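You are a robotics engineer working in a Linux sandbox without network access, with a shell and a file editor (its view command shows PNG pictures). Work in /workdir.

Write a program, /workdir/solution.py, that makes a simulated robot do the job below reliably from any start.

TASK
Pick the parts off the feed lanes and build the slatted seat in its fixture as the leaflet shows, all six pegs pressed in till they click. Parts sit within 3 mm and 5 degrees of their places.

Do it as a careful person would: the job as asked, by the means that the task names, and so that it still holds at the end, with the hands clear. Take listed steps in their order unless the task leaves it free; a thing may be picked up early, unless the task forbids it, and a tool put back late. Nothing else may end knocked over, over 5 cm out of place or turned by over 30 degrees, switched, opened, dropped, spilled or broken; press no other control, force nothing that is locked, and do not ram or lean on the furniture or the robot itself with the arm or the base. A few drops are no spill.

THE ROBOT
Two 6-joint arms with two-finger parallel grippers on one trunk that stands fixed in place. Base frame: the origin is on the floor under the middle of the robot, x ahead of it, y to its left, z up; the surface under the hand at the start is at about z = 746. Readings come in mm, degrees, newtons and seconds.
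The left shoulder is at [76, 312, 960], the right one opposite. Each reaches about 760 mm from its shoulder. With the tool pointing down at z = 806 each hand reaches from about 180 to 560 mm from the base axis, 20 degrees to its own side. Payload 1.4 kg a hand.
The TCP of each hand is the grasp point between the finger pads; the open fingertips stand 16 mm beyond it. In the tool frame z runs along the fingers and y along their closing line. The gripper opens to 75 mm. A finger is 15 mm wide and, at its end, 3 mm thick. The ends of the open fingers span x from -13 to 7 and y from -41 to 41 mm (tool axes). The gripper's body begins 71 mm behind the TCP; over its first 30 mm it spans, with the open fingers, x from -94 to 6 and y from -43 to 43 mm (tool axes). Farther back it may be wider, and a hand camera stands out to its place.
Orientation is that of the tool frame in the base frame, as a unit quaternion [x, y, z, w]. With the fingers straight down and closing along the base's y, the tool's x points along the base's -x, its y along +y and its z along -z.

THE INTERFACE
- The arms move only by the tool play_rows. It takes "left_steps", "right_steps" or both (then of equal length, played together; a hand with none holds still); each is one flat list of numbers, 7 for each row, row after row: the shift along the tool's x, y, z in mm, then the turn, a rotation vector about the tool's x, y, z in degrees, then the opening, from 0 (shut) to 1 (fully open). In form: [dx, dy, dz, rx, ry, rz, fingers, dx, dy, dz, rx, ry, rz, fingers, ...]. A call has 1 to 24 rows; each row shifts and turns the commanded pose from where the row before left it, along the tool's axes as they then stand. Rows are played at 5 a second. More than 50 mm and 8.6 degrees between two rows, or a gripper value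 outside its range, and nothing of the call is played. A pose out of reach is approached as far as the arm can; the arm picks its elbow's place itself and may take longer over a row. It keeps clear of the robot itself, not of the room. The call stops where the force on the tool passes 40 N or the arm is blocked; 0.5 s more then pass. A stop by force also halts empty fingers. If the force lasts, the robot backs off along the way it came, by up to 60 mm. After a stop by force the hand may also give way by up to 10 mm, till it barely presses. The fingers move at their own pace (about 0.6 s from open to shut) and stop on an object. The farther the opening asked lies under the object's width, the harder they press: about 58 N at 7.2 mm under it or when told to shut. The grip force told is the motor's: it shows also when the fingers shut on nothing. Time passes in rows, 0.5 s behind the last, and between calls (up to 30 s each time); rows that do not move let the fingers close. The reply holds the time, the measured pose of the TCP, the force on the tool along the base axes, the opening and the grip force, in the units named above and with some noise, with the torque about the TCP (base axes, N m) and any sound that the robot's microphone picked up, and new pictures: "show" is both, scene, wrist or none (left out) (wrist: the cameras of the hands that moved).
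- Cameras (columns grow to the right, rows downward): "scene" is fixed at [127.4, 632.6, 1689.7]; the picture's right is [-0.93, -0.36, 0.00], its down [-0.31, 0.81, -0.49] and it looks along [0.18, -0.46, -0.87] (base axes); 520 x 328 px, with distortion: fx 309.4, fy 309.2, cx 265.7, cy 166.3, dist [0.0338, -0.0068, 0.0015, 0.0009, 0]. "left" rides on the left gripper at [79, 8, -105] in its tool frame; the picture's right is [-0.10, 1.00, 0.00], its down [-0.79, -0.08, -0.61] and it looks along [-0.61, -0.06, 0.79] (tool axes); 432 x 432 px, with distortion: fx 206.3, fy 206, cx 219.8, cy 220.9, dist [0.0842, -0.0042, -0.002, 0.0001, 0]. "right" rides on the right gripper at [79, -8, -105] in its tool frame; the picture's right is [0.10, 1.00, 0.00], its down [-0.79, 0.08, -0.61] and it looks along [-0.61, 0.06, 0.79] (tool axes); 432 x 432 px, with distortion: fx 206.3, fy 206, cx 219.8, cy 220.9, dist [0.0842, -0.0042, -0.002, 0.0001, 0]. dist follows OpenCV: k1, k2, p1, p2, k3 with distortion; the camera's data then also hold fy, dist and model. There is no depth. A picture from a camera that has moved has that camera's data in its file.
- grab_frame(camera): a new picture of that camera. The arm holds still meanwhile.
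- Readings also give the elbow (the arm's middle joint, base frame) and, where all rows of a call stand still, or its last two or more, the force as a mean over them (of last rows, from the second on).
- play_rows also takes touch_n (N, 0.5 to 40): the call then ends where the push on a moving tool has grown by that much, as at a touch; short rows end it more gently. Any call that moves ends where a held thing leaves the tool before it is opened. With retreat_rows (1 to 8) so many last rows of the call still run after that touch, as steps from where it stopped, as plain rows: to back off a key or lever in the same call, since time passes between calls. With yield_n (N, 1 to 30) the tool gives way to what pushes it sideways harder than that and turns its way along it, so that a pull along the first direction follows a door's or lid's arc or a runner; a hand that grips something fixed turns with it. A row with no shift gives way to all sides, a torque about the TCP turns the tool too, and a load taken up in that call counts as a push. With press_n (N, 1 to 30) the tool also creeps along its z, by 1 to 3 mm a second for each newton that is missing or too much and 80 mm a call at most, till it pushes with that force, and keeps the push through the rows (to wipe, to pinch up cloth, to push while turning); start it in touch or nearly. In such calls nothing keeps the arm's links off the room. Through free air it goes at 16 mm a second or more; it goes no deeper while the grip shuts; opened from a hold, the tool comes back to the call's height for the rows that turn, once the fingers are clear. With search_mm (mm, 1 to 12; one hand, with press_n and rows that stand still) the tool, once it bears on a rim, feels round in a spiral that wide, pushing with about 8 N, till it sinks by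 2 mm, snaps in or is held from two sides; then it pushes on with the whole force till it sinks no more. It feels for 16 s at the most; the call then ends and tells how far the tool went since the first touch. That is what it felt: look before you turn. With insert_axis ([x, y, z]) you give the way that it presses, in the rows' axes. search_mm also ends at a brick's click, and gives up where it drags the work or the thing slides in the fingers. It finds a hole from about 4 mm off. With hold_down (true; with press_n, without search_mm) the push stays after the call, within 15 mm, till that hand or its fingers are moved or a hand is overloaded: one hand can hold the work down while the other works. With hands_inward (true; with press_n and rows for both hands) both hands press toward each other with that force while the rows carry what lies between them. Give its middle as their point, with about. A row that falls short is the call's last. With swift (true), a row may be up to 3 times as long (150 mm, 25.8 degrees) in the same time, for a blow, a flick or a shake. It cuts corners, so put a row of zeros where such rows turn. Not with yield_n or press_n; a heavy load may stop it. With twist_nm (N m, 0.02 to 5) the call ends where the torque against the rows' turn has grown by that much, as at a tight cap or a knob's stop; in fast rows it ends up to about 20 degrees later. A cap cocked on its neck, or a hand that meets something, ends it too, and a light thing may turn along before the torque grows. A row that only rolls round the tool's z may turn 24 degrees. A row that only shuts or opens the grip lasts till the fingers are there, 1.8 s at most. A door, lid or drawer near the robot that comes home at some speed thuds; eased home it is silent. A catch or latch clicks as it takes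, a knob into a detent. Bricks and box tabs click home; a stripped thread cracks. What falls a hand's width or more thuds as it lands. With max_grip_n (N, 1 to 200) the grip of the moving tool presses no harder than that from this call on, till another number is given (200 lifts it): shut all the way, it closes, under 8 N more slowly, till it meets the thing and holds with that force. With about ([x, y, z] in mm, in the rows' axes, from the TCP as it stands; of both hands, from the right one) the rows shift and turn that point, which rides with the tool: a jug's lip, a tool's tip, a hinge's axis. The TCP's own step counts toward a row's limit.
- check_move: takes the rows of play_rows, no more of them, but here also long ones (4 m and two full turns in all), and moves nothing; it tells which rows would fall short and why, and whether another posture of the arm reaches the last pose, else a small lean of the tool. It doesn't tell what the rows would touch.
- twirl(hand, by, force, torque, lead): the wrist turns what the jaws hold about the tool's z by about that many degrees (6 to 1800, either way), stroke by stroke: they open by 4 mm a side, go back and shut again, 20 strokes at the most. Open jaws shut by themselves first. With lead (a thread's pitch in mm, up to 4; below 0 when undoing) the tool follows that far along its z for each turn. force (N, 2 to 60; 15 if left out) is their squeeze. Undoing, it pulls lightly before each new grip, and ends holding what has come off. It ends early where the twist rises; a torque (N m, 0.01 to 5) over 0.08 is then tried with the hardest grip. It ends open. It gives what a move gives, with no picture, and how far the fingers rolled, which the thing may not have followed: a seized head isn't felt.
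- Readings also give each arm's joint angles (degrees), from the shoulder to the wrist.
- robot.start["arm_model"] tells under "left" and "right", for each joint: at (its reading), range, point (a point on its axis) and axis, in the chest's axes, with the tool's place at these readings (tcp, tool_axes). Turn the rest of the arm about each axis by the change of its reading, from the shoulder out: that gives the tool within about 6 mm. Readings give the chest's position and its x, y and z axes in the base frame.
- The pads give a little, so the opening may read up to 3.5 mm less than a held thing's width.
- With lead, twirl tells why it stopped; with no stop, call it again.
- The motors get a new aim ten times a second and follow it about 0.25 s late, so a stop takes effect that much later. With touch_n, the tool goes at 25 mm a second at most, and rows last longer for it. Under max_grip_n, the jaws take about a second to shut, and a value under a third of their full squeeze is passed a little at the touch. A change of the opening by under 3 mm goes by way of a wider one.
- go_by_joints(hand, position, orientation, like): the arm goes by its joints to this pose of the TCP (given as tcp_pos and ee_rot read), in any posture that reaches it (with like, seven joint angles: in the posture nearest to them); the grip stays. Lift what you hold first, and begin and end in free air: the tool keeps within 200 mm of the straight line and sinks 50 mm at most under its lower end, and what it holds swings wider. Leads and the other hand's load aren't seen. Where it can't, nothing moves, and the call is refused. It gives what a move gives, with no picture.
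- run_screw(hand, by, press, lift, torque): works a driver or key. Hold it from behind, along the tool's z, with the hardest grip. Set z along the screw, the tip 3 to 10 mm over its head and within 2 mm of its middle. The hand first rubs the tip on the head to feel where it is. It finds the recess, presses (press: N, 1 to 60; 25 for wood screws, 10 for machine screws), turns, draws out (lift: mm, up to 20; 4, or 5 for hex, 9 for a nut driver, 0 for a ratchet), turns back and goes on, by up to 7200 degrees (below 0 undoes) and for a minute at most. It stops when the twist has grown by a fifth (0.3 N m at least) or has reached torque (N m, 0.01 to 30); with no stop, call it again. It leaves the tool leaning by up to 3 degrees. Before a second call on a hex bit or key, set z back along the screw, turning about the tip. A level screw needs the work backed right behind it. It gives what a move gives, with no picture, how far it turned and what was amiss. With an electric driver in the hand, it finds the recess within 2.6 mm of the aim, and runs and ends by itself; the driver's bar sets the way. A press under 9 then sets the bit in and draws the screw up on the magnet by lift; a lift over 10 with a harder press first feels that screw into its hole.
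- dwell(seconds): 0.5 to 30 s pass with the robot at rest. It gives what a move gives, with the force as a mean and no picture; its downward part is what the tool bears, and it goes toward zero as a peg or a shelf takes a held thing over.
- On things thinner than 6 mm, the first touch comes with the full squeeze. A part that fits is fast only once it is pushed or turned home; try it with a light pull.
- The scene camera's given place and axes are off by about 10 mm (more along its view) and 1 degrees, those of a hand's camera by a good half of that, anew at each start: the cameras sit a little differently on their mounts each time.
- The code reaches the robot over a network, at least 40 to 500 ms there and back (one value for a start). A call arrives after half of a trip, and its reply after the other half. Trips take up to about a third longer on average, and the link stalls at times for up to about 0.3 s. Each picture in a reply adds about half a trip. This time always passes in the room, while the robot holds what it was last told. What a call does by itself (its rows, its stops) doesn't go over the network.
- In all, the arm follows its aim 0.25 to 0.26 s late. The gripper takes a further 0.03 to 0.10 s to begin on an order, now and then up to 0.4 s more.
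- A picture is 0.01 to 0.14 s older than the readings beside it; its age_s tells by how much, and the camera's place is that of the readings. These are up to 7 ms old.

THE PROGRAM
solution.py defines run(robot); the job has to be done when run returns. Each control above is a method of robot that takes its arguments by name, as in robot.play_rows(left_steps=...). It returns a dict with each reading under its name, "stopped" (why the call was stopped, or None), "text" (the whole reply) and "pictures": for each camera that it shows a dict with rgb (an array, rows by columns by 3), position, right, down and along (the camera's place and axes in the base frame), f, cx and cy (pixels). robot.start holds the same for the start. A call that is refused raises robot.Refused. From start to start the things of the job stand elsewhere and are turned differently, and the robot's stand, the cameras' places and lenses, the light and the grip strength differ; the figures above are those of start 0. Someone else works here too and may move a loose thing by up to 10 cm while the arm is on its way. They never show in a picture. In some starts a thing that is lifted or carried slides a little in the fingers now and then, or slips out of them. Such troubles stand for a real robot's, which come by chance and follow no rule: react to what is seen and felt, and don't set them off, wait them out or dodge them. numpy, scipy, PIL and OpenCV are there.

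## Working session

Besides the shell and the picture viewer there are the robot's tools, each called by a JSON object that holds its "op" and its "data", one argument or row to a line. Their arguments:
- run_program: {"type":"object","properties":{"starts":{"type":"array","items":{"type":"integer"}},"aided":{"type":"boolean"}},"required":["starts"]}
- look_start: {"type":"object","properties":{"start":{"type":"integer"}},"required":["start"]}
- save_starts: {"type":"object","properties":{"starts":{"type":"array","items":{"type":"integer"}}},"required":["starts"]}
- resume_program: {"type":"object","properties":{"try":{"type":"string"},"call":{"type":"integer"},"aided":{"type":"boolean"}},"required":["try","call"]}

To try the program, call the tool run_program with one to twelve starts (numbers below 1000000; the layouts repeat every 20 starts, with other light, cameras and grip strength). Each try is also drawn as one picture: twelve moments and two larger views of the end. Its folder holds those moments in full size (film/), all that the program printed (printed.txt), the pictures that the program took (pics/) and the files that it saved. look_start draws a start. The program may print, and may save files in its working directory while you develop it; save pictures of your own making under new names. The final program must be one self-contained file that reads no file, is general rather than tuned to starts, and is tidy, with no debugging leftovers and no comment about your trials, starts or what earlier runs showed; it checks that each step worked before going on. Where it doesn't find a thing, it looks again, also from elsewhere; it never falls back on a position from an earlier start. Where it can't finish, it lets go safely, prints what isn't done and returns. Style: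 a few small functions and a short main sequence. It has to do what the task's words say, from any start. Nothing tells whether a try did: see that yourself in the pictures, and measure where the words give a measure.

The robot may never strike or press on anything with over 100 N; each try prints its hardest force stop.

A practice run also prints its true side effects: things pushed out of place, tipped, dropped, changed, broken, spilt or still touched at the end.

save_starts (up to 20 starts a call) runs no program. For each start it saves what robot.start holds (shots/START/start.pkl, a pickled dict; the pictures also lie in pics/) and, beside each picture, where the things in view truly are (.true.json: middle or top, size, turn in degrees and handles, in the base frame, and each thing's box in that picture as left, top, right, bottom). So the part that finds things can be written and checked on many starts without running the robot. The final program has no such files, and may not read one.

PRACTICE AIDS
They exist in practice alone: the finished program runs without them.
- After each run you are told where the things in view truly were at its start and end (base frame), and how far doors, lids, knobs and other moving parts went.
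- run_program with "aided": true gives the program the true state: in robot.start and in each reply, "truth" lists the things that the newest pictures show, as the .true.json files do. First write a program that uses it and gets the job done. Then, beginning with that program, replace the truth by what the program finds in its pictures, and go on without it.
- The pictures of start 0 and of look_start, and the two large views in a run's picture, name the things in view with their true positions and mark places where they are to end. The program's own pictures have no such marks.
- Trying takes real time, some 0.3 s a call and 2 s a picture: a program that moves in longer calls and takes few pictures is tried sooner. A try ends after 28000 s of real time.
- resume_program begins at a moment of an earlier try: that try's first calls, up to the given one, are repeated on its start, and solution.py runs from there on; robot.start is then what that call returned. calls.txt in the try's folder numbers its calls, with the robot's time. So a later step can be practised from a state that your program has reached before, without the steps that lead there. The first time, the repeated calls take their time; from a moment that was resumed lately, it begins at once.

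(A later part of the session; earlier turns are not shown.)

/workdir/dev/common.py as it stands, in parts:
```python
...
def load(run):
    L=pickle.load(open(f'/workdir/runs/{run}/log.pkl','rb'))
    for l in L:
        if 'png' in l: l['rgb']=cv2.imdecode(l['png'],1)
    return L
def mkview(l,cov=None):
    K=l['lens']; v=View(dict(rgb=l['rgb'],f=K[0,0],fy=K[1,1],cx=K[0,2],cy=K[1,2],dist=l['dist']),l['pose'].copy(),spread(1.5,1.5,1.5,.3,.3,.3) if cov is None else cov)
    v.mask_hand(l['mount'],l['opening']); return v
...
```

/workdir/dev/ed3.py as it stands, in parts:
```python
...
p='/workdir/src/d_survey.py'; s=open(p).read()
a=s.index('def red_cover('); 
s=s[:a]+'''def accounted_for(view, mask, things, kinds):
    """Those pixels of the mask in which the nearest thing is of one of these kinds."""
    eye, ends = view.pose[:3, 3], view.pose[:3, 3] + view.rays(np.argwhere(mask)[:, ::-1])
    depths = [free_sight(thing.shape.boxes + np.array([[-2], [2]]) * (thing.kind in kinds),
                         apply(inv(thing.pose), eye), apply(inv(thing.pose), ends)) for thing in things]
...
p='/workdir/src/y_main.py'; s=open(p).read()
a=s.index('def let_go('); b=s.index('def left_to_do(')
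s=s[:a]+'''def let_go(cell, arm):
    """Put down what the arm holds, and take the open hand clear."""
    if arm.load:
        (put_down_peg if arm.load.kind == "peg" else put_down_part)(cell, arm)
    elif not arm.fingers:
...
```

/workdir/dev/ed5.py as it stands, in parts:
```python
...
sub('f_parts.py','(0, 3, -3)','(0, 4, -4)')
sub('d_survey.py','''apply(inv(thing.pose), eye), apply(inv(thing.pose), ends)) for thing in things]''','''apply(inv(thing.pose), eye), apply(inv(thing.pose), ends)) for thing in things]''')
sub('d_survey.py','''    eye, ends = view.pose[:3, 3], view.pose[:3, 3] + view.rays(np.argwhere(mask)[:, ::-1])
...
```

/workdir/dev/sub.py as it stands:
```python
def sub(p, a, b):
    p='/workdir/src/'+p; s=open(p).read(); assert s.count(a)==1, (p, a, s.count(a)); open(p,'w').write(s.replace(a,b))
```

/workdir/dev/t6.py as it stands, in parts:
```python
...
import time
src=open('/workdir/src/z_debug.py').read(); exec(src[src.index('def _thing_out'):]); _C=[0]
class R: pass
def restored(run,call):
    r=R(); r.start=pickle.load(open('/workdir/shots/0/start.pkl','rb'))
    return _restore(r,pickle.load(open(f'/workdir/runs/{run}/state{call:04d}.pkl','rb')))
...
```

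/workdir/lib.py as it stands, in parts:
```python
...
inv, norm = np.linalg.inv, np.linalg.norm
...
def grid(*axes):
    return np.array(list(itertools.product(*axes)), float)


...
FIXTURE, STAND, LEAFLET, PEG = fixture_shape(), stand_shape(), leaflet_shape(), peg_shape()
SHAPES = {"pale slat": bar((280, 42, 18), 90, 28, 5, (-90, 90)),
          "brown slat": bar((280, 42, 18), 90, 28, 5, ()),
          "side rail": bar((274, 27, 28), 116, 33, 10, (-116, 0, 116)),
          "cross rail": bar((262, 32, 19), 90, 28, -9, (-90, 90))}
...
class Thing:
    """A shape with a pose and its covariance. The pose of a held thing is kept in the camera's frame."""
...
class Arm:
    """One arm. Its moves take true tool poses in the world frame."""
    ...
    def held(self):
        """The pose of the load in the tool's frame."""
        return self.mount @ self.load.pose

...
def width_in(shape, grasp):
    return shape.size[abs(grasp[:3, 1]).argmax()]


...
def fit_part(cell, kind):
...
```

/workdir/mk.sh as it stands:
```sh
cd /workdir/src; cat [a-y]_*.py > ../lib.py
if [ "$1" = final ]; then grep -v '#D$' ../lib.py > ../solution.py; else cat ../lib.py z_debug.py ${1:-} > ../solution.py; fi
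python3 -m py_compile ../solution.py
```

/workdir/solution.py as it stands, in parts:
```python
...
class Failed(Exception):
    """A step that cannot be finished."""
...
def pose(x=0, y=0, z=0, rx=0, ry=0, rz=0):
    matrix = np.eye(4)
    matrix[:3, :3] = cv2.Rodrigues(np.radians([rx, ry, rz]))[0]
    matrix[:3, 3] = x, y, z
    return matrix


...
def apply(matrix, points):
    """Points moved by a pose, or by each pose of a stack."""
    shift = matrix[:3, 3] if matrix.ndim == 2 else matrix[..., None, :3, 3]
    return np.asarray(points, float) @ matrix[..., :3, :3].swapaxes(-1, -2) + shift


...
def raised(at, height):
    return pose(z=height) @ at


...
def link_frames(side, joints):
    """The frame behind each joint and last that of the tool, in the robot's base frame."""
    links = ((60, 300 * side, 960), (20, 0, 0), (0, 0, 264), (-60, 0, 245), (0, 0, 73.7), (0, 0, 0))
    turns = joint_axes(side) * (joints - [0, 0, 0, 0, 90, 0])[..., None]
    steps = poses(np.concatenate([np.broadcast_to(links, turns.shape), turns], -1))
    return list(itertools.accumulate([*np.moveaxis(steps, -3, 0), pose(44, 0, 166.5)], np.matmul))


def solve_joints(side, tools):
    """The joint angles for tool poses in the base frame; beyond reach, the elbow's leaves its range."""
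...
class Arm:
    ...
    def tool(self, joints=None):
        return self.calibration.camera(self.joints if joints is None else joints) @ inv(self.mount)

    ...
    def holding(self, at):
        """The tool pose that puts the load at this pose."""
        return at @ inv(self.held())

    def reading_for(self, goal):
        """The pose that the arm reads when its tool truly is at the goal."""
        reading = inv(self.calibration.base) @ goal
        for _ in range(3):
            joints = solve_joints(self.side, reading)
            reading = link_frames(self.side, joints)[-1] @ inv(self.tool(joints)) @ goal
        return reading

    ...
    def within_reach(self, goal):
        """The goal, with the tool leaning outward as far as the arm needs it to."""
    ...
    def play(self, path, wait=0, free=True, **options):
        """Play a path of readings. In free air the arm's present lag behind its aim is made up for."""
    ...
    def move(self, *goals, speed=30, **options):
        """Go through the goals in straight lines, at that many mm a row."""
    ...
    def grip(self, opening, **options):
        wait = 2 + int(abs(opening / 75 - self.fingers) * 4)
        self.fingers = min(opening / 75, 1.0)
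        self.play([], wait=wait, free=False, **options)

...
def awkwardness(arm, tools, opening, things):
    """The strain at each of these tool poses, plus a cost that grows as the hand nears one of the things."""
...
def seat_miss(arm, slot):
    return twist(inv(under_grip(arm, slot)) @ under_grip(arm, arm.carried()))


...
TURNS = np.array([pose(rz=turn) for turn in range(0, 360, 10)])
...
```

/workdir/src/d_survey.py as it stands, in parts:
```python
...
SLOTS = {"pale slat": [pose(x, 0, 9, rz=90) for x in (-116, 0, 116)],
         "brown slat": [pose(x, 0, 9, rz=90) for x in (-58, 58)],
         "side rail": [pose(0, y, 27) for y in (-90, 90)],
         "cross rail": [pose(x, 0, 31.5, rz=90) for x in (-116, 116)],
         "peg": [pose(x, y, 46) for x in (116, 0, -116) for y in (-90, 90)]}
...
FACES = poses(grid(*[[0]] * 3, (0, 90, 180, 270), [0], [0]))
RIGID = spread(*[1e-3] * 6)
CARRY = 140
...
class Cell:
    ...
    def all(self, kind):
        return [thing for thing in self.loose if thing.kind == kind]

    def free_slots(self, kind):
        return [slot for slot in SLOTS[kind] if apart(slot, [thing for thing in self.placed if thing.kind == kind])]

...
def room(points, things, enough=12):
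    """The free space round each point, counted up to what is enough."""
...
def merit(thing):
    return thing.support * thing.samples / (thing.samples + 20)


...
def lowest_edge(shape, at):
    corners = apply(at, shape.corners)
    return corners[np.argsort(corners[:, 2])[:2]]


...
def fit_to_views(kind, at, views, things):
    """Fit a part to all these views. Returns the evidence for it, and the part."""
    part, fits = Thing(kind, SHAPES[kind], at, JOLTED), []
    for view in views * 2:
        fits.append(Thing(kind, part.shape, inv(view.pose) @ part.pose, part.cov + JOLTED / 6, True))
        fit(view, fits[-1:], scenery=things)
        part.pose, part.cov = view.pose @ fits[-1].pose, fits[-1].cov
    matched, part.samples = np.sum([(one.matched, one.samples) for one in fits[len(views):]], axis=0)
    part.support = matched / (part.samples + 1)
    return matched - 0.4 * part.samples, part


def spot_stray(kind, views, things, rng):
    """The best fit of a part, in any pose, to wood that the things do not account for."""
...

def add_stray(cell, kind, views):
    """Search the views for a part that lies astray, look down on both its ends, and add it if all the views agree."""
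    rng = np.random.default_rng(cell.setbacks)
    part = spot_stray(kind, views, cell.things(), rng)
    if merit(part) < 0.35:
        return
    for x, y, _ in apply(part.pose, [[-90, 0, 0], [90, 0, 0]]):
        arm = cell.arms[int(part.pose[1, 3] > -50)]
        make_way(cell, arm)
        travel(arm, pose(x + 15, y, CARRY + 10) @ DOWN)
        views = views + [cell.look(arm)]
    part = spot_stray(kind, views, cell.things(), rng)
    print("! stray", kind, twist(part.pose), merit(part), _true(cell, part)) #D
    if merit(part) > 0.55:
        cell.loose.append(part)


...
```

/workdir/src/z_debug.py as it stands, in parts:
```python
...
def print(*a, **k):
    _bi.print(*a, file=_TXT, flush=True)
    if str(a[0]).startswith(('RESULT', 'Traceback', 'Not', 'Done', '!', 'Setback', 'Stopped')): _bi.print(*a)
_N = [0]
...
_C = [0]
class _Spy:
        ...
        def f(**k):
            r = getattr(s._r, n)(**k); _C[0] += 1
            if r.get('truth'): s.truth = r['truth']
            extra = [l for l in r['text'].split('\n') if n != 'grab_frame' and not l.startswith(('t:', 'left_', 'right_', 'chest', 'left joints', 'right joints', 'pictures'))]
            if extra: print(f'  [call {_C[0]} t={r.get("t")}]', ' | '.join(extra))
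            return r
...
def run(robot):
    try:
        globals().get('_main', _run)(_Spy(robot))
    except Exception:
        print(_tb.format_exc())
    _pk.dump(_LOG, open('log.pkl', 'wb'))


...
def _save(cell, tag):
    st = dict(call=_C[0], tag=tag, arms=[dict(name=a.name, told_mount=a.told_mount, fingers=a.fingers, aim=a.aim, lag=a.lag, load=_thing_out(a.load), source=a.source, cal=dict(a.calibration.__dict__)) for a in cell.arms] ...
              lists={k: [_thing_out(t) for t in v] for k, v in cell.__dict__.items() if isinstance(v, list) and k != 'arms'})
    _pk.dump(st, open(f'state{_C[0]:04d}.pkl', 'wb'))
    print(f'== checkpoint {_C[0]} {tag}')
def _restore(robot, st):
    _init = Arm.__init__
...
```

View /workdir/v/a.png

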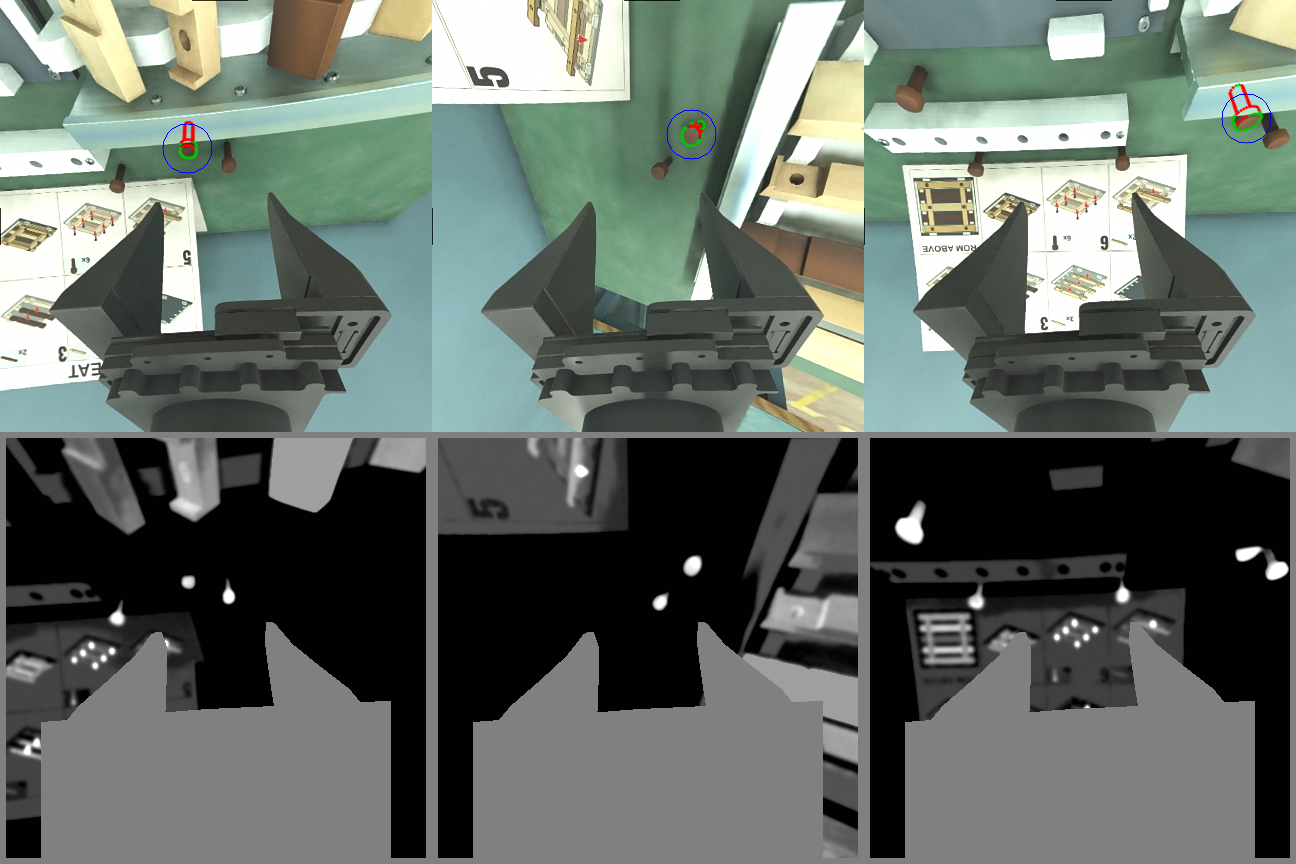

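```bash
cd /workdir/dev; cat > stray.py <<'E'
from common import *
import time,re
SH={**SHAPES,'fixture':FIXTURE,'peg':PEG,'stand':STAND,'leaflet':LEAFLET}
X0=lambda s:430 if s%20 in (7,9,11,12,14,15,19) else 380 if s%20 in(1,13) else 330
def desc(p): return f"c={p[:3,3].round(1)} yaw={np.degrees(np.arctan2(p[1,0],p[0,0]))%180:.1f} pitch={np.degrees(np.arcsin(p[2,0])):.1f} tilt={np.degrees(np.arccos(p[2,2])):.0f}"
def case(s,n0,kind):
    L={l['n']:l for l in load(f'028_start{s}')}
    things=[Thing(k,SH[k],p,RIGID) for k,p,h,_ in L[n0-1]['things'] if not h]
    views=[mkview(L[n]) for n in range(n0,n0+10)]
    return L,things,views
if __name__=='__main__':
  for s,n0,kind in ((56,35,'pale slat'),(47,87,'cross rail'),(59,49,'pale slat')):
    L,things,views=case(s,n0,kind)
    if s==59: views.append(mkview(L[47]))if 0 else 0
    for seed in range(2):
      t=time.time(); p=spot_stray(kind,views,things,np.random.default_rng(seed)); print(s,desc(p.pose),merit(p),time.time()-t)
E
python3 stray.py | cut -c1-150
cd /workdir; python3 - <<'E'
import pickle,numpy as np
A=np.array([pickle.load(open(f'shots/{s}/start.pkl','rb'))['left_tcp_pos']+pickle.load(open(f'shots/{s}/start.pkl','rb'))['right_tcp_pos'] for s in range(20)])
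print(A.round().astype(int).tolist())
d=np.linalg.norm(A[:,None]-A,axis=2)+np.eye(20)*999; print(d.min())
E
head -5 runs/028_start48/calls.txt | cut -c1-200; ls runs/028_start48 | grep -v "look\|state"; cat runs/028_start48/printed.txt | head -3
```

```text
stray pale slat [174, 174, 38, 42, 277, 277, -5, 2] (array([-18.09, 224.34,  49.91,  23.66,  -1.06,   9.13]), np.float64(0.94))
56 c=[-18.1 224.3  49.9] yaw=8.7 pitch=2.9 tilt=24 0.936049896049896 16.19257664680481
stray pale slat [276, 275, 57, 57, 176, 177, 56, 56] (array([-18.1 , 224.35,  49.96,  23.66,  -1.03,   9.13]), np.float64(0.93))
56 c=[-18.1 224.4  50. ] yaw=8.7 pitch=2.9 tilt=24 0.9340540540540541 15.89915680885315
stray cross rail [303, 303, 61, 50, 163, 161, 41, 40] (array([ 53.46, 201.65,  31.37, 132.53, 108.49, -10.28]), np.float64(0.92))
47 c=[ 53.5 201.7  31.4] yaw=78.4 pitch=-10.6 tilt=169 0.9174852212813548 14.216906309127808
stray cross rail [152, 149, 26, 17, 97, 101, 16, 23] (array([ 60.38, 197.61,  19.22, 130.95, 113.57,  -3.22]), np.float64(0.64))
47 c=[ 60.4 197.6  19.2] yaw=81.7 pitch=-5.9 tilt=173 0.644029428409734 14.804189920425415
stray pale slat [90, 169, 82, 77, 144, 146, 75, 76] (array([  7.99,   0.19,  10.22, 115.01, 113.27,  24.57]), np.float64(0.82))
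59 c=[ 8.   0.2 10.2] yaw=89.2 pitch=0.5 tilt=156 0.823563471122838 20.42401695251465
stray pale slat [146, 147, 102, 104, 164, 172, 108, 85] (array([  8.02,   0.01,  10.13, 115.04, 113.29,  24.44]), np.float64(0.83))
59 c=[ 8.   0.  10.1] yaw=89.2 pitch=0.4 tilt=156 0.8297225968300924 19.91739559173584
[[258, 474, 966, 318, -101, 967], [355, 230, 967, 290, -415, 965], [233, 493, 1013, 317, -102, 967], [245, 482, 1016, 318, -99, 967], [283, 177, 1006, 260, -80, 996], [352, 308, 967, 297, -401, 963], [255, 472, 966, 308, -128, 967], [337, 204, 967, 309, -123, 994], [301, 256, 991, 291, -417, 966], [275, 448, 966, 250, -478, 965], [289, 165, 1020, 304, -139, 967], [230, 494, 988, 288, -425, 1005], [250, 476, 966, 272, -447, 1012], [244, 483, 965, 315, -109, 967], [275, 450, 1010, 300, -148, 967], [294, 157, 1013, 315, -110, 967], [317, 237, 967, 259, -82, 1015], [326, 220, 967, 278, -442, 965], [320, 93, 967, 334, -210, 967], [297, 152, 967, 271, -450, 1012]]
16.98970276373311
1 3.3 s play_rows
2 7.6 s play_rows
3 7.9 s grab_frame
4 11.0 s play_rows
5 11.4 s grab_frame
calls.txt
film
film.png
log.pkl
pics
printed.txt
solution.py
trace.txt
! stock [0, 0, 0, 0, -1]
! stock [0, 0, 0, 0, -1]
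! retry pale slat [116.   0.]
```

```bash
cd /workdir/dev; cat > ed6.py <<'E'
from sub import sub
sub('d_survey.py','''    return matched - 0.4 * part.samples, part
''','''    sunk = (room(apply(part.pose, part.shape.corners), things) + 1.5).clip(max=0).sum()
    return matched - 0.4 * part.samples + 5 * sunk, part
''')
sub('d_survey.py','def add_stray(cell, kind, views):','def add_stray(cell, kind, views, least):')
sub('d_survey.py','''    if merit(part) > 0.55:
        cell.loose''','''    if merit(part) > least:
        cell.loose''')
sub('d_survey.py','add_stray(cell, kind, views)\n','add_stray(cell, kind, views, least + 0.18)\n')
sub('z_debug.py',"('RESULT', 'Traceback', 'Not', 'Done', '!', 'Setback', 'Stopped')","('RESULT', 'Traceback', 'Not', 'Done', 'Setback', 'Stopped')")
sub('z_debug.py','''    print(f'== checkpoint {_C[0]} {tag}')
''','''    print(f'== checkpoint {_C[0]} {tag} rt={_tm.time() - _T0:.0f}')
    if tag in SLOTS and _tm.time() - _T0 > _LIMIT: raise _Stop()
''')
sub('z_debug.py','''    except Exception:
''','''    except _Stop:
        print('RESULT time limit')
    except Exception:
''')
open('/workdir/src/z_debug.py','a').write('''

class _Stop(Exception): pass
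_LIMIT, _DROPS, _SEARCH = 1e9, {}, False
_LAY = np.array([[258, 474, 966, 318, -101, 967], [355, 230, 967, 290, -415, 965], [233, 493, 1013, 317, -102, 967], [245, 482, 1016, 318, -99, 967], [283, 177, 1006, 260, -80, 996], [352, 308, 967, 297, -401, 963], [255, 472, 966, 308, -128, 967], [337, 204, 967, 309, -123, 994], [301, 256, 991, 291, -417, 966], [275, 448, 966, 250, -478, 965], [289, 165, 1020, 304, -139, 967], [230, 494, 988, 288, -425, 1005], [250, 476, 966, 272, -447, 1012], [244, 483, 965, 315, -109, 967], [275, 450, 1010, 300, -148, 967], [294, 157, 1013, 315, -110, 967], [317, 237, 967, 259, -82, 1015], [326, 220, 967, 278, -442, 965], [320, 93, 967, 334, -210, 967], [297, 152, 967, 271, -450, 1012]])
def _layout(cell):
    s = cell.robot.start
    return int(norm(_LAY - [*s['left_tcp_pos'], *s['right_tcp_pos']], axis=1).argmin())
def _true(cell, part):
    o = np.array([10 * round(-cell.arms[0].calibration.base[0, 3] / 50 + 0.4) * 5 - 20, 50, 750])
    T = [t for t in cell.robot.truth or [] if 'centre' in t and t.get('size', [0])[0] > 250 and t['size'][1] < 50]
    if not T: return ''
    t = min(T, key=lambda t: norm(t['centre'] - o - part.pose[:3, 3]))
    return f"true {t['centre'] - o} yaw {t.get('yaw')} tilt {t.get('tilt')}"
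_TRIED = set()
def _variant(cell):
    n = len(cell.placed)
    first = n not in _TRIED; _TRIED.add(n)
    return _SEARCH and first and (n + _layout(cell)) % 3 == 0
def _search(arm, slot):
    for k in range(3):
        arm.play([], wait=2, free=False, press_n=12, search_mm=4, insert_axis=(-arm.tool()[2, :3]).tolist())
        print('searched', seat_miss(arm, slot), f'rt={_tm.time() - _T0:.0f}')
        if seat_miss(arm, slot)[2] < 2: break
_DROPPED = set()
def _trouble(cell, arm, slot):
    n = len(cell.placed) + 1
    share = _DROPS.get((_layout(cell), n))
    if share is None or n in _DROPPED: return
    _DROPPED.add(n)
    here = arm.tool()
    arm.move(arm.within_reach(raised(here, max(CARRY - here[2, 3], 0))))
    goal = arm.holding(slot)
    if arm.load.kind == 'peg': goal = arm.holding(slot @ TURNS)[awkwardness(arm, arm.holding(raised(slot, 10) @ TURNS), 26, cell.things()).argmin()]
    change = solve_joints(arm.side, arm.reading_for(arm.within_reach(raised(goal, CARRY - goal[2, 3])))) - arm.joints
    path = [link_frames(arm.side, arm.joints + change * s)[-1] for s in np.linspace(0, 1, 21)[1:]]
    k = int(share * 20)
    arm.play(path[:k])
    kind, arm.load, arm.fingers = arm.load.kind, None, 1.0
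    arm.play(path[k:k + 3], wait=2)
    arm.grip(0)
    raise Failed(f'practice drop of the {kind}')
''')
E
python3 ed6.py; cd ..; cat > src/x_t30.txt <<'E'

_LIMIT, _SEARCH = 2700, True
_DROPS = {(2, 1): .6, (2, 6): .9, (3, 3): .3, (3, 8): .5, (4, 4): .85, (5, 7): .4, (7, 5): .5, (12, 6): .1, (12, 9): .9, (14, 2): .95}
E
sh mk.sh x_t30.txt; python3 -m pyflakes solution.py 2>/dev/null | head; python3 -c "
for b in (327,383,424,433): print(10 * round(b / 50 + 0.4) * 5 - 20)"
```

```text
330
380
430
430
```

```bash
cd /workdir/dev; cat > plan3.py <<'E'
from t6 import *
import glob
from stray import desc
def first_state(run): return min(int(f[-8:-4]) for f in glob.glob(f'/workdir/runs/{run}/state*.pkl'))
out=[]
lib.print=lambda *a:out.append(' '.join(map(str,a[:2])) if a[0]!='plan' else '')
nop=lambda *a,**k:True
Arm.move=Arm.settle=Arm.grip=Arm.swing=nop
def pick(cell,arm,part,grasp):
    cell.loose.remove(part); arm.load=Thing(part.kind,part.shape,inv(arm.mount)@inv(grasp),RIGID,True); arm.opening=width_in(part.shape,grasp); arm._t=part.pose@grasp
def travel(arm,goal): arm._t=goal
Arm.carried=lambda s:s._t@s.held()
lib.pick_part=pick; lib.travel=travel; lib.check_load=nop; lib.look_at_part=nop; lib._trouble=nop; lib.back_off=nop
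def seat(cell,arm,slot): t=arm.load; arm.load=None; cell.placed.append(Thing(t.kind,t.shape,slot,RIGID))
lib.seat_part=seat
rng=np.random.default_rng(int(sys.argv[2]))
for trial in range(12):
    run=f'028_start{sys.argv[1]}'; cell=restored(run,first_state(run)); cell.loose=[t for t in cell.loose if t.kind!='peg']
    cell.rests=[lowest_edge(t.shape,t.pose)[:,1].mean() for t in cell.loose if t.kind in SHAPES]
    n=rng.integers(9)
    for k in range(n):
        kind=next(kind for kind in SLOTS if cell.free_slots(kind)); fit_part(cell,kind)
    kind=next(kind for kind in SLOTS if cell.free_slots(kind)); part=cell.all(kind)[0]; face=rng.integers(4)
    at=pose(rng.uniform(-100,100),rng.uniform(-300,300),100,rz=rng.uniform(0,360))@FACES[face]
    body=grid(np.linspace(-.5,.5,30),(-.5,0,.5),(-.5,0,.5))*part.shape.size
    while room(apply(at,body),cell.things(part)).min()>0.6: at=raised(at,-.5)
    part.pose=at; out.clear(); t=time.time()
    try:
        for k in range(5):
            fit_part(cell,kind); cell.setbacks+=1
            if len(cell.placed)>n: break
    except Failed as e: out.append(str(e))
    print(n,kind,desc(at),'|',k,[o[:16] for o in out if o],f'{time.time()-t:.0f}s',flush=True)
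E
(python3 plan3.py 48 0 > o1.txt 2>&1 & python3 plan3.py 47 1 > o2.txt 2>&1; wait); cat o1.txt o2.txt | cut -c1-220
```

```text
7 cross rail c=[ -46.  -275.4   80. ] yaw=5.9 pitch=0.0 tilt=180 | 1 ['move part 9.3054', 'put down 3.30688'] 2s
1 pale slat c=[82.6 64.  39.5] yaw=82.6 pitch=0.0 tilt=90 | 1 ['move part 6.6422', 'put down 20.8874'] 2s
5 side rail c=[ 87.  189.5  84.5] yaw=1.0 pitch=0.0 tilt=180 | 1 ['move part 6.6437', 'put down 2.12731'] 2s
3 brown slat c=[-93.3 137.8  80.5] yaw=63.2 pitch=0.0 tilt=90 | 1 ['move part 6.6423', 'put down 4.26270'] 3s
0 pale slat c=[   8.3 -120.2   73. ] yaw=152.2 pitch=0.0 tilt=90 | 1 ['move part 6.6430', 'put down 207.020'] 3s
3 brown slat c=[-75.1 102.4  27.5] yaw=53.0 pitch=0.0 tilt=0 | 0 [] 2s
2 pale slat c=[-23.3 298.3  79.5] yaw=173.1 pitch=0.0 tilt=180 | 2 ['move part 10.314', 'put down 20.6977', 'move part 6.2451', 'put down 0.26099'] 3s
3 brown slat c=[ 30.1 113.1  27.5] yaw=140.0 pitch=0.0 tilt=180 | 2 ['move part 13.451', 'put down 40.6257', 'move part 9.6746', 'put down 20.6531'] 6s
7 cross rail c=[44.3 15.2 51. ] yaw=111.7 pitch=0.0 tilt=0 | 0 [] 1s
3 brown slat c=[ 77.9 260.4  91.5] yaw=128.8 pitch=0.0 tilt=90 | 1 ['move part 6.6427', 'put down 5.26337'] 3s
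6 side rail c=[-35.6  56.6  32.5] yaw=121.6 pitch=0.0 tilt=180 | 2 ['move part 12.642', 'put down 20.8610', 'move part 6.7607', 'put down 0.73960'] 3s
6 side rail c=[  78.1 -163.7   55. ] yaw=44.3 pitch=0.0 tilt=90 | 0 [] 0s
4 brown slat c=[  90.1 -213.5   79.5] yaw=161.5 pitch=0.0 tilt=180 | 1 ['move part 8.8005', 'put down 22.2303'] 2s
2 pale slat c=[-15.3 196.6  75. ] yaw=147.3 pitch=0.0 tilt=90 | 1 ['move part 6.6434', 'put down 21.0273'] 1s
5 side rail c=[-94.5 152.1  32.5] yaw=13.7 pitch=0.0 tilt=180 | 2 ['move part 15.175', 'put down 22.5562', 'move part 7.5891', 'put down 6.58864'] 4s
7 cross rail c=[  57.7 -118.1   57.5] yaw=163.3 pitch=0.0 tilt=90 | 1 ['move part 6.6620', 'put down 0.64840'] 2s
8 cross rail c=[ -19.4 -177.9   51. ] yaw=94.4 pitch=0.0 tilt=0 | 0 [] 1s
0 pale slat c=[-43.9  -8.9  21.5] yaw=173.1 pitch=0.0 tilt=90 | 4 ['move part 6.6425', 'put down 217.699', 'move part 10.854', 'put down 201.739', 'move part 10.855', 'put down 201.287', 'move part 10.732', 'put down 202
6 side rail c=[45.  24.7 55. ] yaw=99.7 pitch=0.0 tilt=90 | 0 [] 1s
6 side rail c=[94.   9.6 55.5] yaw=41.7 pitch=0.0 tilt=0 | 0 [] 0s
3 brown slat c=[55.3 67.8 27.5] yaw=150.2 pitch=0.0 tilt=180 | 4 ['move part 13.464', 'put down 40.9957', 'move part 10.267', 'put down 41.0718', 'move part 10.925', 'put down 42.3690', 'move part 9.6973', 'put down 41.4
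3 brown slat c=[  5.7 -24.4  27.5] yaw=22.4 pitch=0.0 tilt=0 | 0 [] 1s
4 brown slat c=[70.5 55.8 27.5] yaw=93.6 pitch=0.0 tilt=180 | 4 ['move part 13.496', 'put down 41.5293', 'move part 9.6745', 'put down 41.5673', 'move part 10.734', 'put down 42.1377', 'move part 9.6870', 'put down 41.52
3 brown slat c=[ 1.9  6.5 39.5] yaw=91.1 pitch=0.0 tilt=90 | 1 ['move part 6.6482', 'put down 21.7643'] 2s
```

```bash
cd /workdir; ls; wc -l src/*; cat mk.sh; cat src/a_geom.py
```

```text
__pycache__
dev
lib.py
mk.sh
pics
res.sh
runs
shots
solution.py
src
src_bak1
src_bak2
src_bak3
src_bak4
src_bak5
start0
v
vw.py
    11 src/_res.txt
   222 src/a_geom.py
   169 src/b_see.py
   256 src/c_arm.py
   445 src/d_survey.py
    65 src/e_hold.py
   218 src/f_parts.py
   195 src/g_pegs.py
    28 src/x_body.txt
    16 src/x_fric.txt
     8 src/x_peg1.txt
    16 src/x_probe.txt
     3 src/x_t30.txt
    80 src/y_main.py
   126 src/z_debug.py
  1858 total
cd /workdir/src; cat [a-y]_*.py > ../lib.py
if [ "$1" = final ]; then grep -v '#D$' ../lib.py > ../solution.py; else cat ../lib.py z_debug.py ${1:-} > ../solution.py; fi
python3 -m py_compile ../solution.py
"""Build the slatted seat: five slats, two side rails, two cross rails, six pegs.

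Box models of the fixture and the parts are fitted to the edges in the wrist pictures. Each fit also
calibrates the arm that took the picture. Lengths are in mm, angles in degrees, poses are 4 x 4 matrices.
The world frame is that of the fixture: origin in the middle of its plate, x away from the robot, z up.
"""
import itertools

import cv2
import numpy as np
from scipy.optimize import linear_sum_assignment
from scipy.spatial.transform import Rotation

inv, norm = np.linalg.inv, np.linalg.norm


class Failed(Exception):
    """A step that cannot be finished."""


# ---------------------------------------------------------------- poses

def pose(x=0, y=0, z=0, rx=0, ry=0, rz=0):
    matrix = np.eye(4)
    matrix[:3, :3] = cv2.Rodrigues(np.radians([rx, ry, rz]))[0]
    matrix[:3, 3] = x, y, z
    return matrix


def twist(matrix):
    """The six numbers from which pose() makes this matrix."""
    return np.r_[matrix[:3, 3], Rotation.from_matrix(matrix[:3, :3]).as_rotvec(degrees=True)]


def unit(vectors):
    return vectors / (norm(vectors, axis=-1, keepdims=True) + 1e-9)


def dot(a, b):
    return (a * b).sum(-1)


def apply(matrix, points):
    """Points moved by a pose, or by each pose of a stack."""
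    shift = matrix[:3, 3] if matrix.ndim == 2 else matrix[..., None, :3, 3]
    return np.asarray(points, float) @ matrix[..., :3, :3].swapaxes(-1, -2) + shift


def adjoint(matrix):
    """Turns a small twist about the axes of this pose into one about the axes of its parent frame."""
    turn, out = matrix[:3, :3], np.zeros((6, 6))
    out[:3, :3] = out[3:, 3:] = turn
    out[:3, 3:] = np.radians(np.cross(matrix[:3, 3], turn.T).T)
    return out


def spread(*sigma):
    return np.diag(np.square(sigma, dtype=float))


def between(start, end, share):
    step = twist(inv(start) @ end)
    return start @ pose(*step * share)


def grid(*axes):
    return np.array(list(itertools.product(*axes)), float)


def poses(twists):
    out = np.tile(np.eye(4), twists.shape[:-1] + (1, 1))
    out[..., :3, :3].flat = Rotation.from_rotvec(twists[..., 3:].reshape(-1, 3), degrees=True).as_matrix()
    out[..., :3, 3] = twists[..., :3]
    return out


def about(point, turns):
    """Turns about the world's axes, made about this point instead of the origin."""
    return pose(*point) @ turns @ pose(*-point)


def raised(at, height):
    return pose(z=height) @ at


def backed(tool, by):
    return tool @ pose(z=-by)


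DOWN = pose(ry=180)


# ---------------------------------------------------------------- shapes

def box(x0, x1, y0, y1, z0, z1):
    return np.sort([[x0, y0, z0], [x1, y1, z1]], axis=0).astype(float)


def inside(boxes, points):
    return ((points[:, None] > boxes[:, 0]) & (points[:, None] < boxes[:, 1])).all(2).any(1)


def free_sight(boxes, eye, points):
    """How far the eye sees toward each point before it meets one of the boxes."""
    ray = unit(points - eye)
    ray[abs(ray) < 1e-9] = 1e-9
    a, b = (boxes[:, 0] - eye) / ray[:, None], (boxes[:, 1] - eye) / ray[:, None]
    enter, leave = np.minimum(a, b).max(2), np.maximum(a, b).min(2)
    return np.where((enter < leave) & (leave > 0), enter, np.inf).min(1)


def hidden(boxes, eye, points):
    """Which points lie behind one of the boxes."""
    return free_sight(boxes, eye, points) < norm(points - eye, axis=1) - 0.8


def box_edges(boxes, fillet, pitch=5):
    """Samples on the outer edges of a body made of boxes: point, direction, the two faces' normals, fillet."""
    axes, out = np.eye(3), []
    for (low, high), a, i, j in itertools.product(boxes, range(3), (0, 1), (0, 1)):
        u, v = (a + 1) % 3, (a + 2) % 3
        one, two = axes[u] * (2 * i - 1), axes[v] * (2 * j - 1)
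        count = max(1, round((high[a] - low[a]) / pitch))
        for k in range(count):
            point = low + (high - low) * (axes[a] * (k + 0.5) / count + axes[u] * i + axes[v] * j)
            if not inside(boxes, point + 0.1 * np.array([one - two, two - one, one + two])).any():
                out.append((point, axes[a], one, two, fillet))
    return out


def rim_edges(x, z, radius, face=1, fillet=0, count=14):
    """Samples round a level circle: the mouth of a hole, or with a fillet the end of a cylinder."""
    out = []
    for angle in np.arange(count) * 2 * np.pi / count:
        radial, up = np.array([np.cos(angle), np.sin(angle), 0]), np.array([0, 0, face])
        out.append(([x, 0, z] + radius * radial, np.cross([0, 0, 1], radial), up, radial if fillet else up, fillet))
    return out


def outline_edge(point, along, radius=0):
    """A sample that is in sight from all sides: on a plain line, or on the flank of a cylinder round it."""
    return point, along, np.zeros(3), np.zeros(3), radius


class Shape:
    def __init__(self, boxes, edges, bright=False):
        self.boxes, self.bright = np.array(boxes).reshape(-1, 2, 3), bright
        self.points, self.along, self.one, self.two, self.fillet = (np.array(column, float) for column in zip(*edges))


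def bar(size, notch_at, notch_width, notch_depth, holes):
    """A part along x with two notches in its top, or with a negative depth in its underside."""
    length, width, height = np.array(size) / 2
    cuts = [-length, *np.sort([s * notch_at + t * notch_width / 2 for s in (-1, 1) for t in (-1, 1)]), length]
    thin = (-height, height - notch_depth) if notch_depth > 0 else (-height - notch_depth, height)
    boxes = np.array([box(a, b, -width, width, *(thin if k % 2 else (-height, height)))
                      for k, (a, b) in enumerate(zip(cuts, cuts[1:]))])
    rims = [rim_edges(x, z, 5.35, face) for x in holes
            for z, face in zip(thin if abs(x) == notch_at else (-height, height), (-1, 1))]
    shape = Shape(boxes, box_edges(boxes, 0.7) + sum(rims, []))
    shape.size, shape.holes = np.array(size, float), holes
    shape.corners = grid((-length, length), (-width, width), (-height, height))
    return shape


def fixture_shape():
    boxes = []
    for s in (-1, 1):
        boxes += [box(x - 7.7, x + 7.7, s * 112, s * 134, 0, 8.4) for x in (-87, -29, 29, 87)]
        boxes += [box(s * 137.4, s * 151.1, y - 20, y + 20, 0, 23.7) for y in (-90, 90)]
        boxes += [box(-136.5, 136.5, s * 140.3, s * 153, 0, 8.6)]
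    return Shape(boxes, box_edges(np.array(boxes), 1.8, 4), bright=True)


def stand_shape():
    """The peg rack behind the fixture and the end walls of the feed lanes."""
    boxes = np.array([box(204, 237.2, -135.5, 135.5, -11, 27.6),
                      box(146.5, 171.2, -440, -168, -11, 70.3), box(146.5, 171.2, 168, 530, -11, 70.3)])
    return Shape(boxes, [edge for edge in box_edges(boxes, 1, 8) if edge[0][0] > 200 or edge[0][2] > 69])


def leaflet_shape():
    """The leaflet's front page, with x up the page and z out of it, and the room behind it."""
    page = box_edges(box(0, 297, -210, 210, -0.3, 0)[None], 0, 8)
    return Shape([box(0, 297, -210, 210, -150, -0.3)], page, bright=True)


def peg_shape():
    """A peg along z, with the middle of its head at the origin."""
    boxes, edges = [], rim_edges(0, -40, 4.8, -1, 0.7, 12) + rim_edges(0, -5, 9, -1, 0.7, 28) + rim_edges(0, 5, 9, 1, 0.7, 28)
    for low, high, r in ((-40, -5, 4.8), (-5, 5, 9)):
        boxes += [box(-r * np.cos(a), r * np.cos(a), -r * np.sin(a), r * np.sin(a), low, high) for a in (0.3, 0.79, 1.27)]
        edges += [outline_edge([0, 0, z], [0, 0, way], r) for z in np.arange(low + 1.5, high - 1, 1.5) for way in (-1, 1)]
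    return Shape(boxes, edges)


FINGER_OUTSIDE = np.array([[7, 21.3, -45.1], [7, 14.7, -29.3], [7, 7.1, -11], [7, 4.3, 4.8], [7, 2.9, 12.6]])
FINGER_BACK = np.array([[-6.3, 0, 14.9], [-17.2, 0, 2.5], [-25.2, 0, -9.7], [-36.2, 0, -26.4]])
FINGER_TIP = np.array([[6.5, 0.2, 16.2], [6.5, 1.6, 16.2]])
FINGER_ROOT = np.array([[7, 23, -62], [7, 0, -62], [-62, 0, -62]])


def finger_line(line, opening, side):
    return (line + [0, opening / 2, 0]) * [1, side, 1]


def finger_shape(opening):
    """The outline of both fingers as the hand's camera sees it, in the tool frame."""
    edges = []
    for side, line in itertools.product((-1, 1), (FINGER_OUTSIDE, FINGER_BACK, FINGER_TIP)):
        line = finger_line(line, opening, side)
        edges += [outline_edge(a + t * (b - a), unit(b - a))
                  for a, b in zip(line, line[1:]) for t in (0.1, 0.3, 0.5, 0.7, 0.9)]
    return Shape([], edges)


FIXTURE, STAND, LEAFLET, PEG = fixture_shape(), stand_shape(), leaflet_shape(), peg_shape()
SHAPES = {"pale slat": bar((280, 42, 18), 90, 28, 5, (-90, 90)),
          "brown slat": bar((280, 42, 18), 90, 28, 5, ()),
          "side rail": bar((274, 27, 28), 116, 33, 10, (-116, 0, 116)),
          "cross rail": bar((262, 32, 19), 90, 28, -9, (-90, 90))}
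TABLE = -10.0
```

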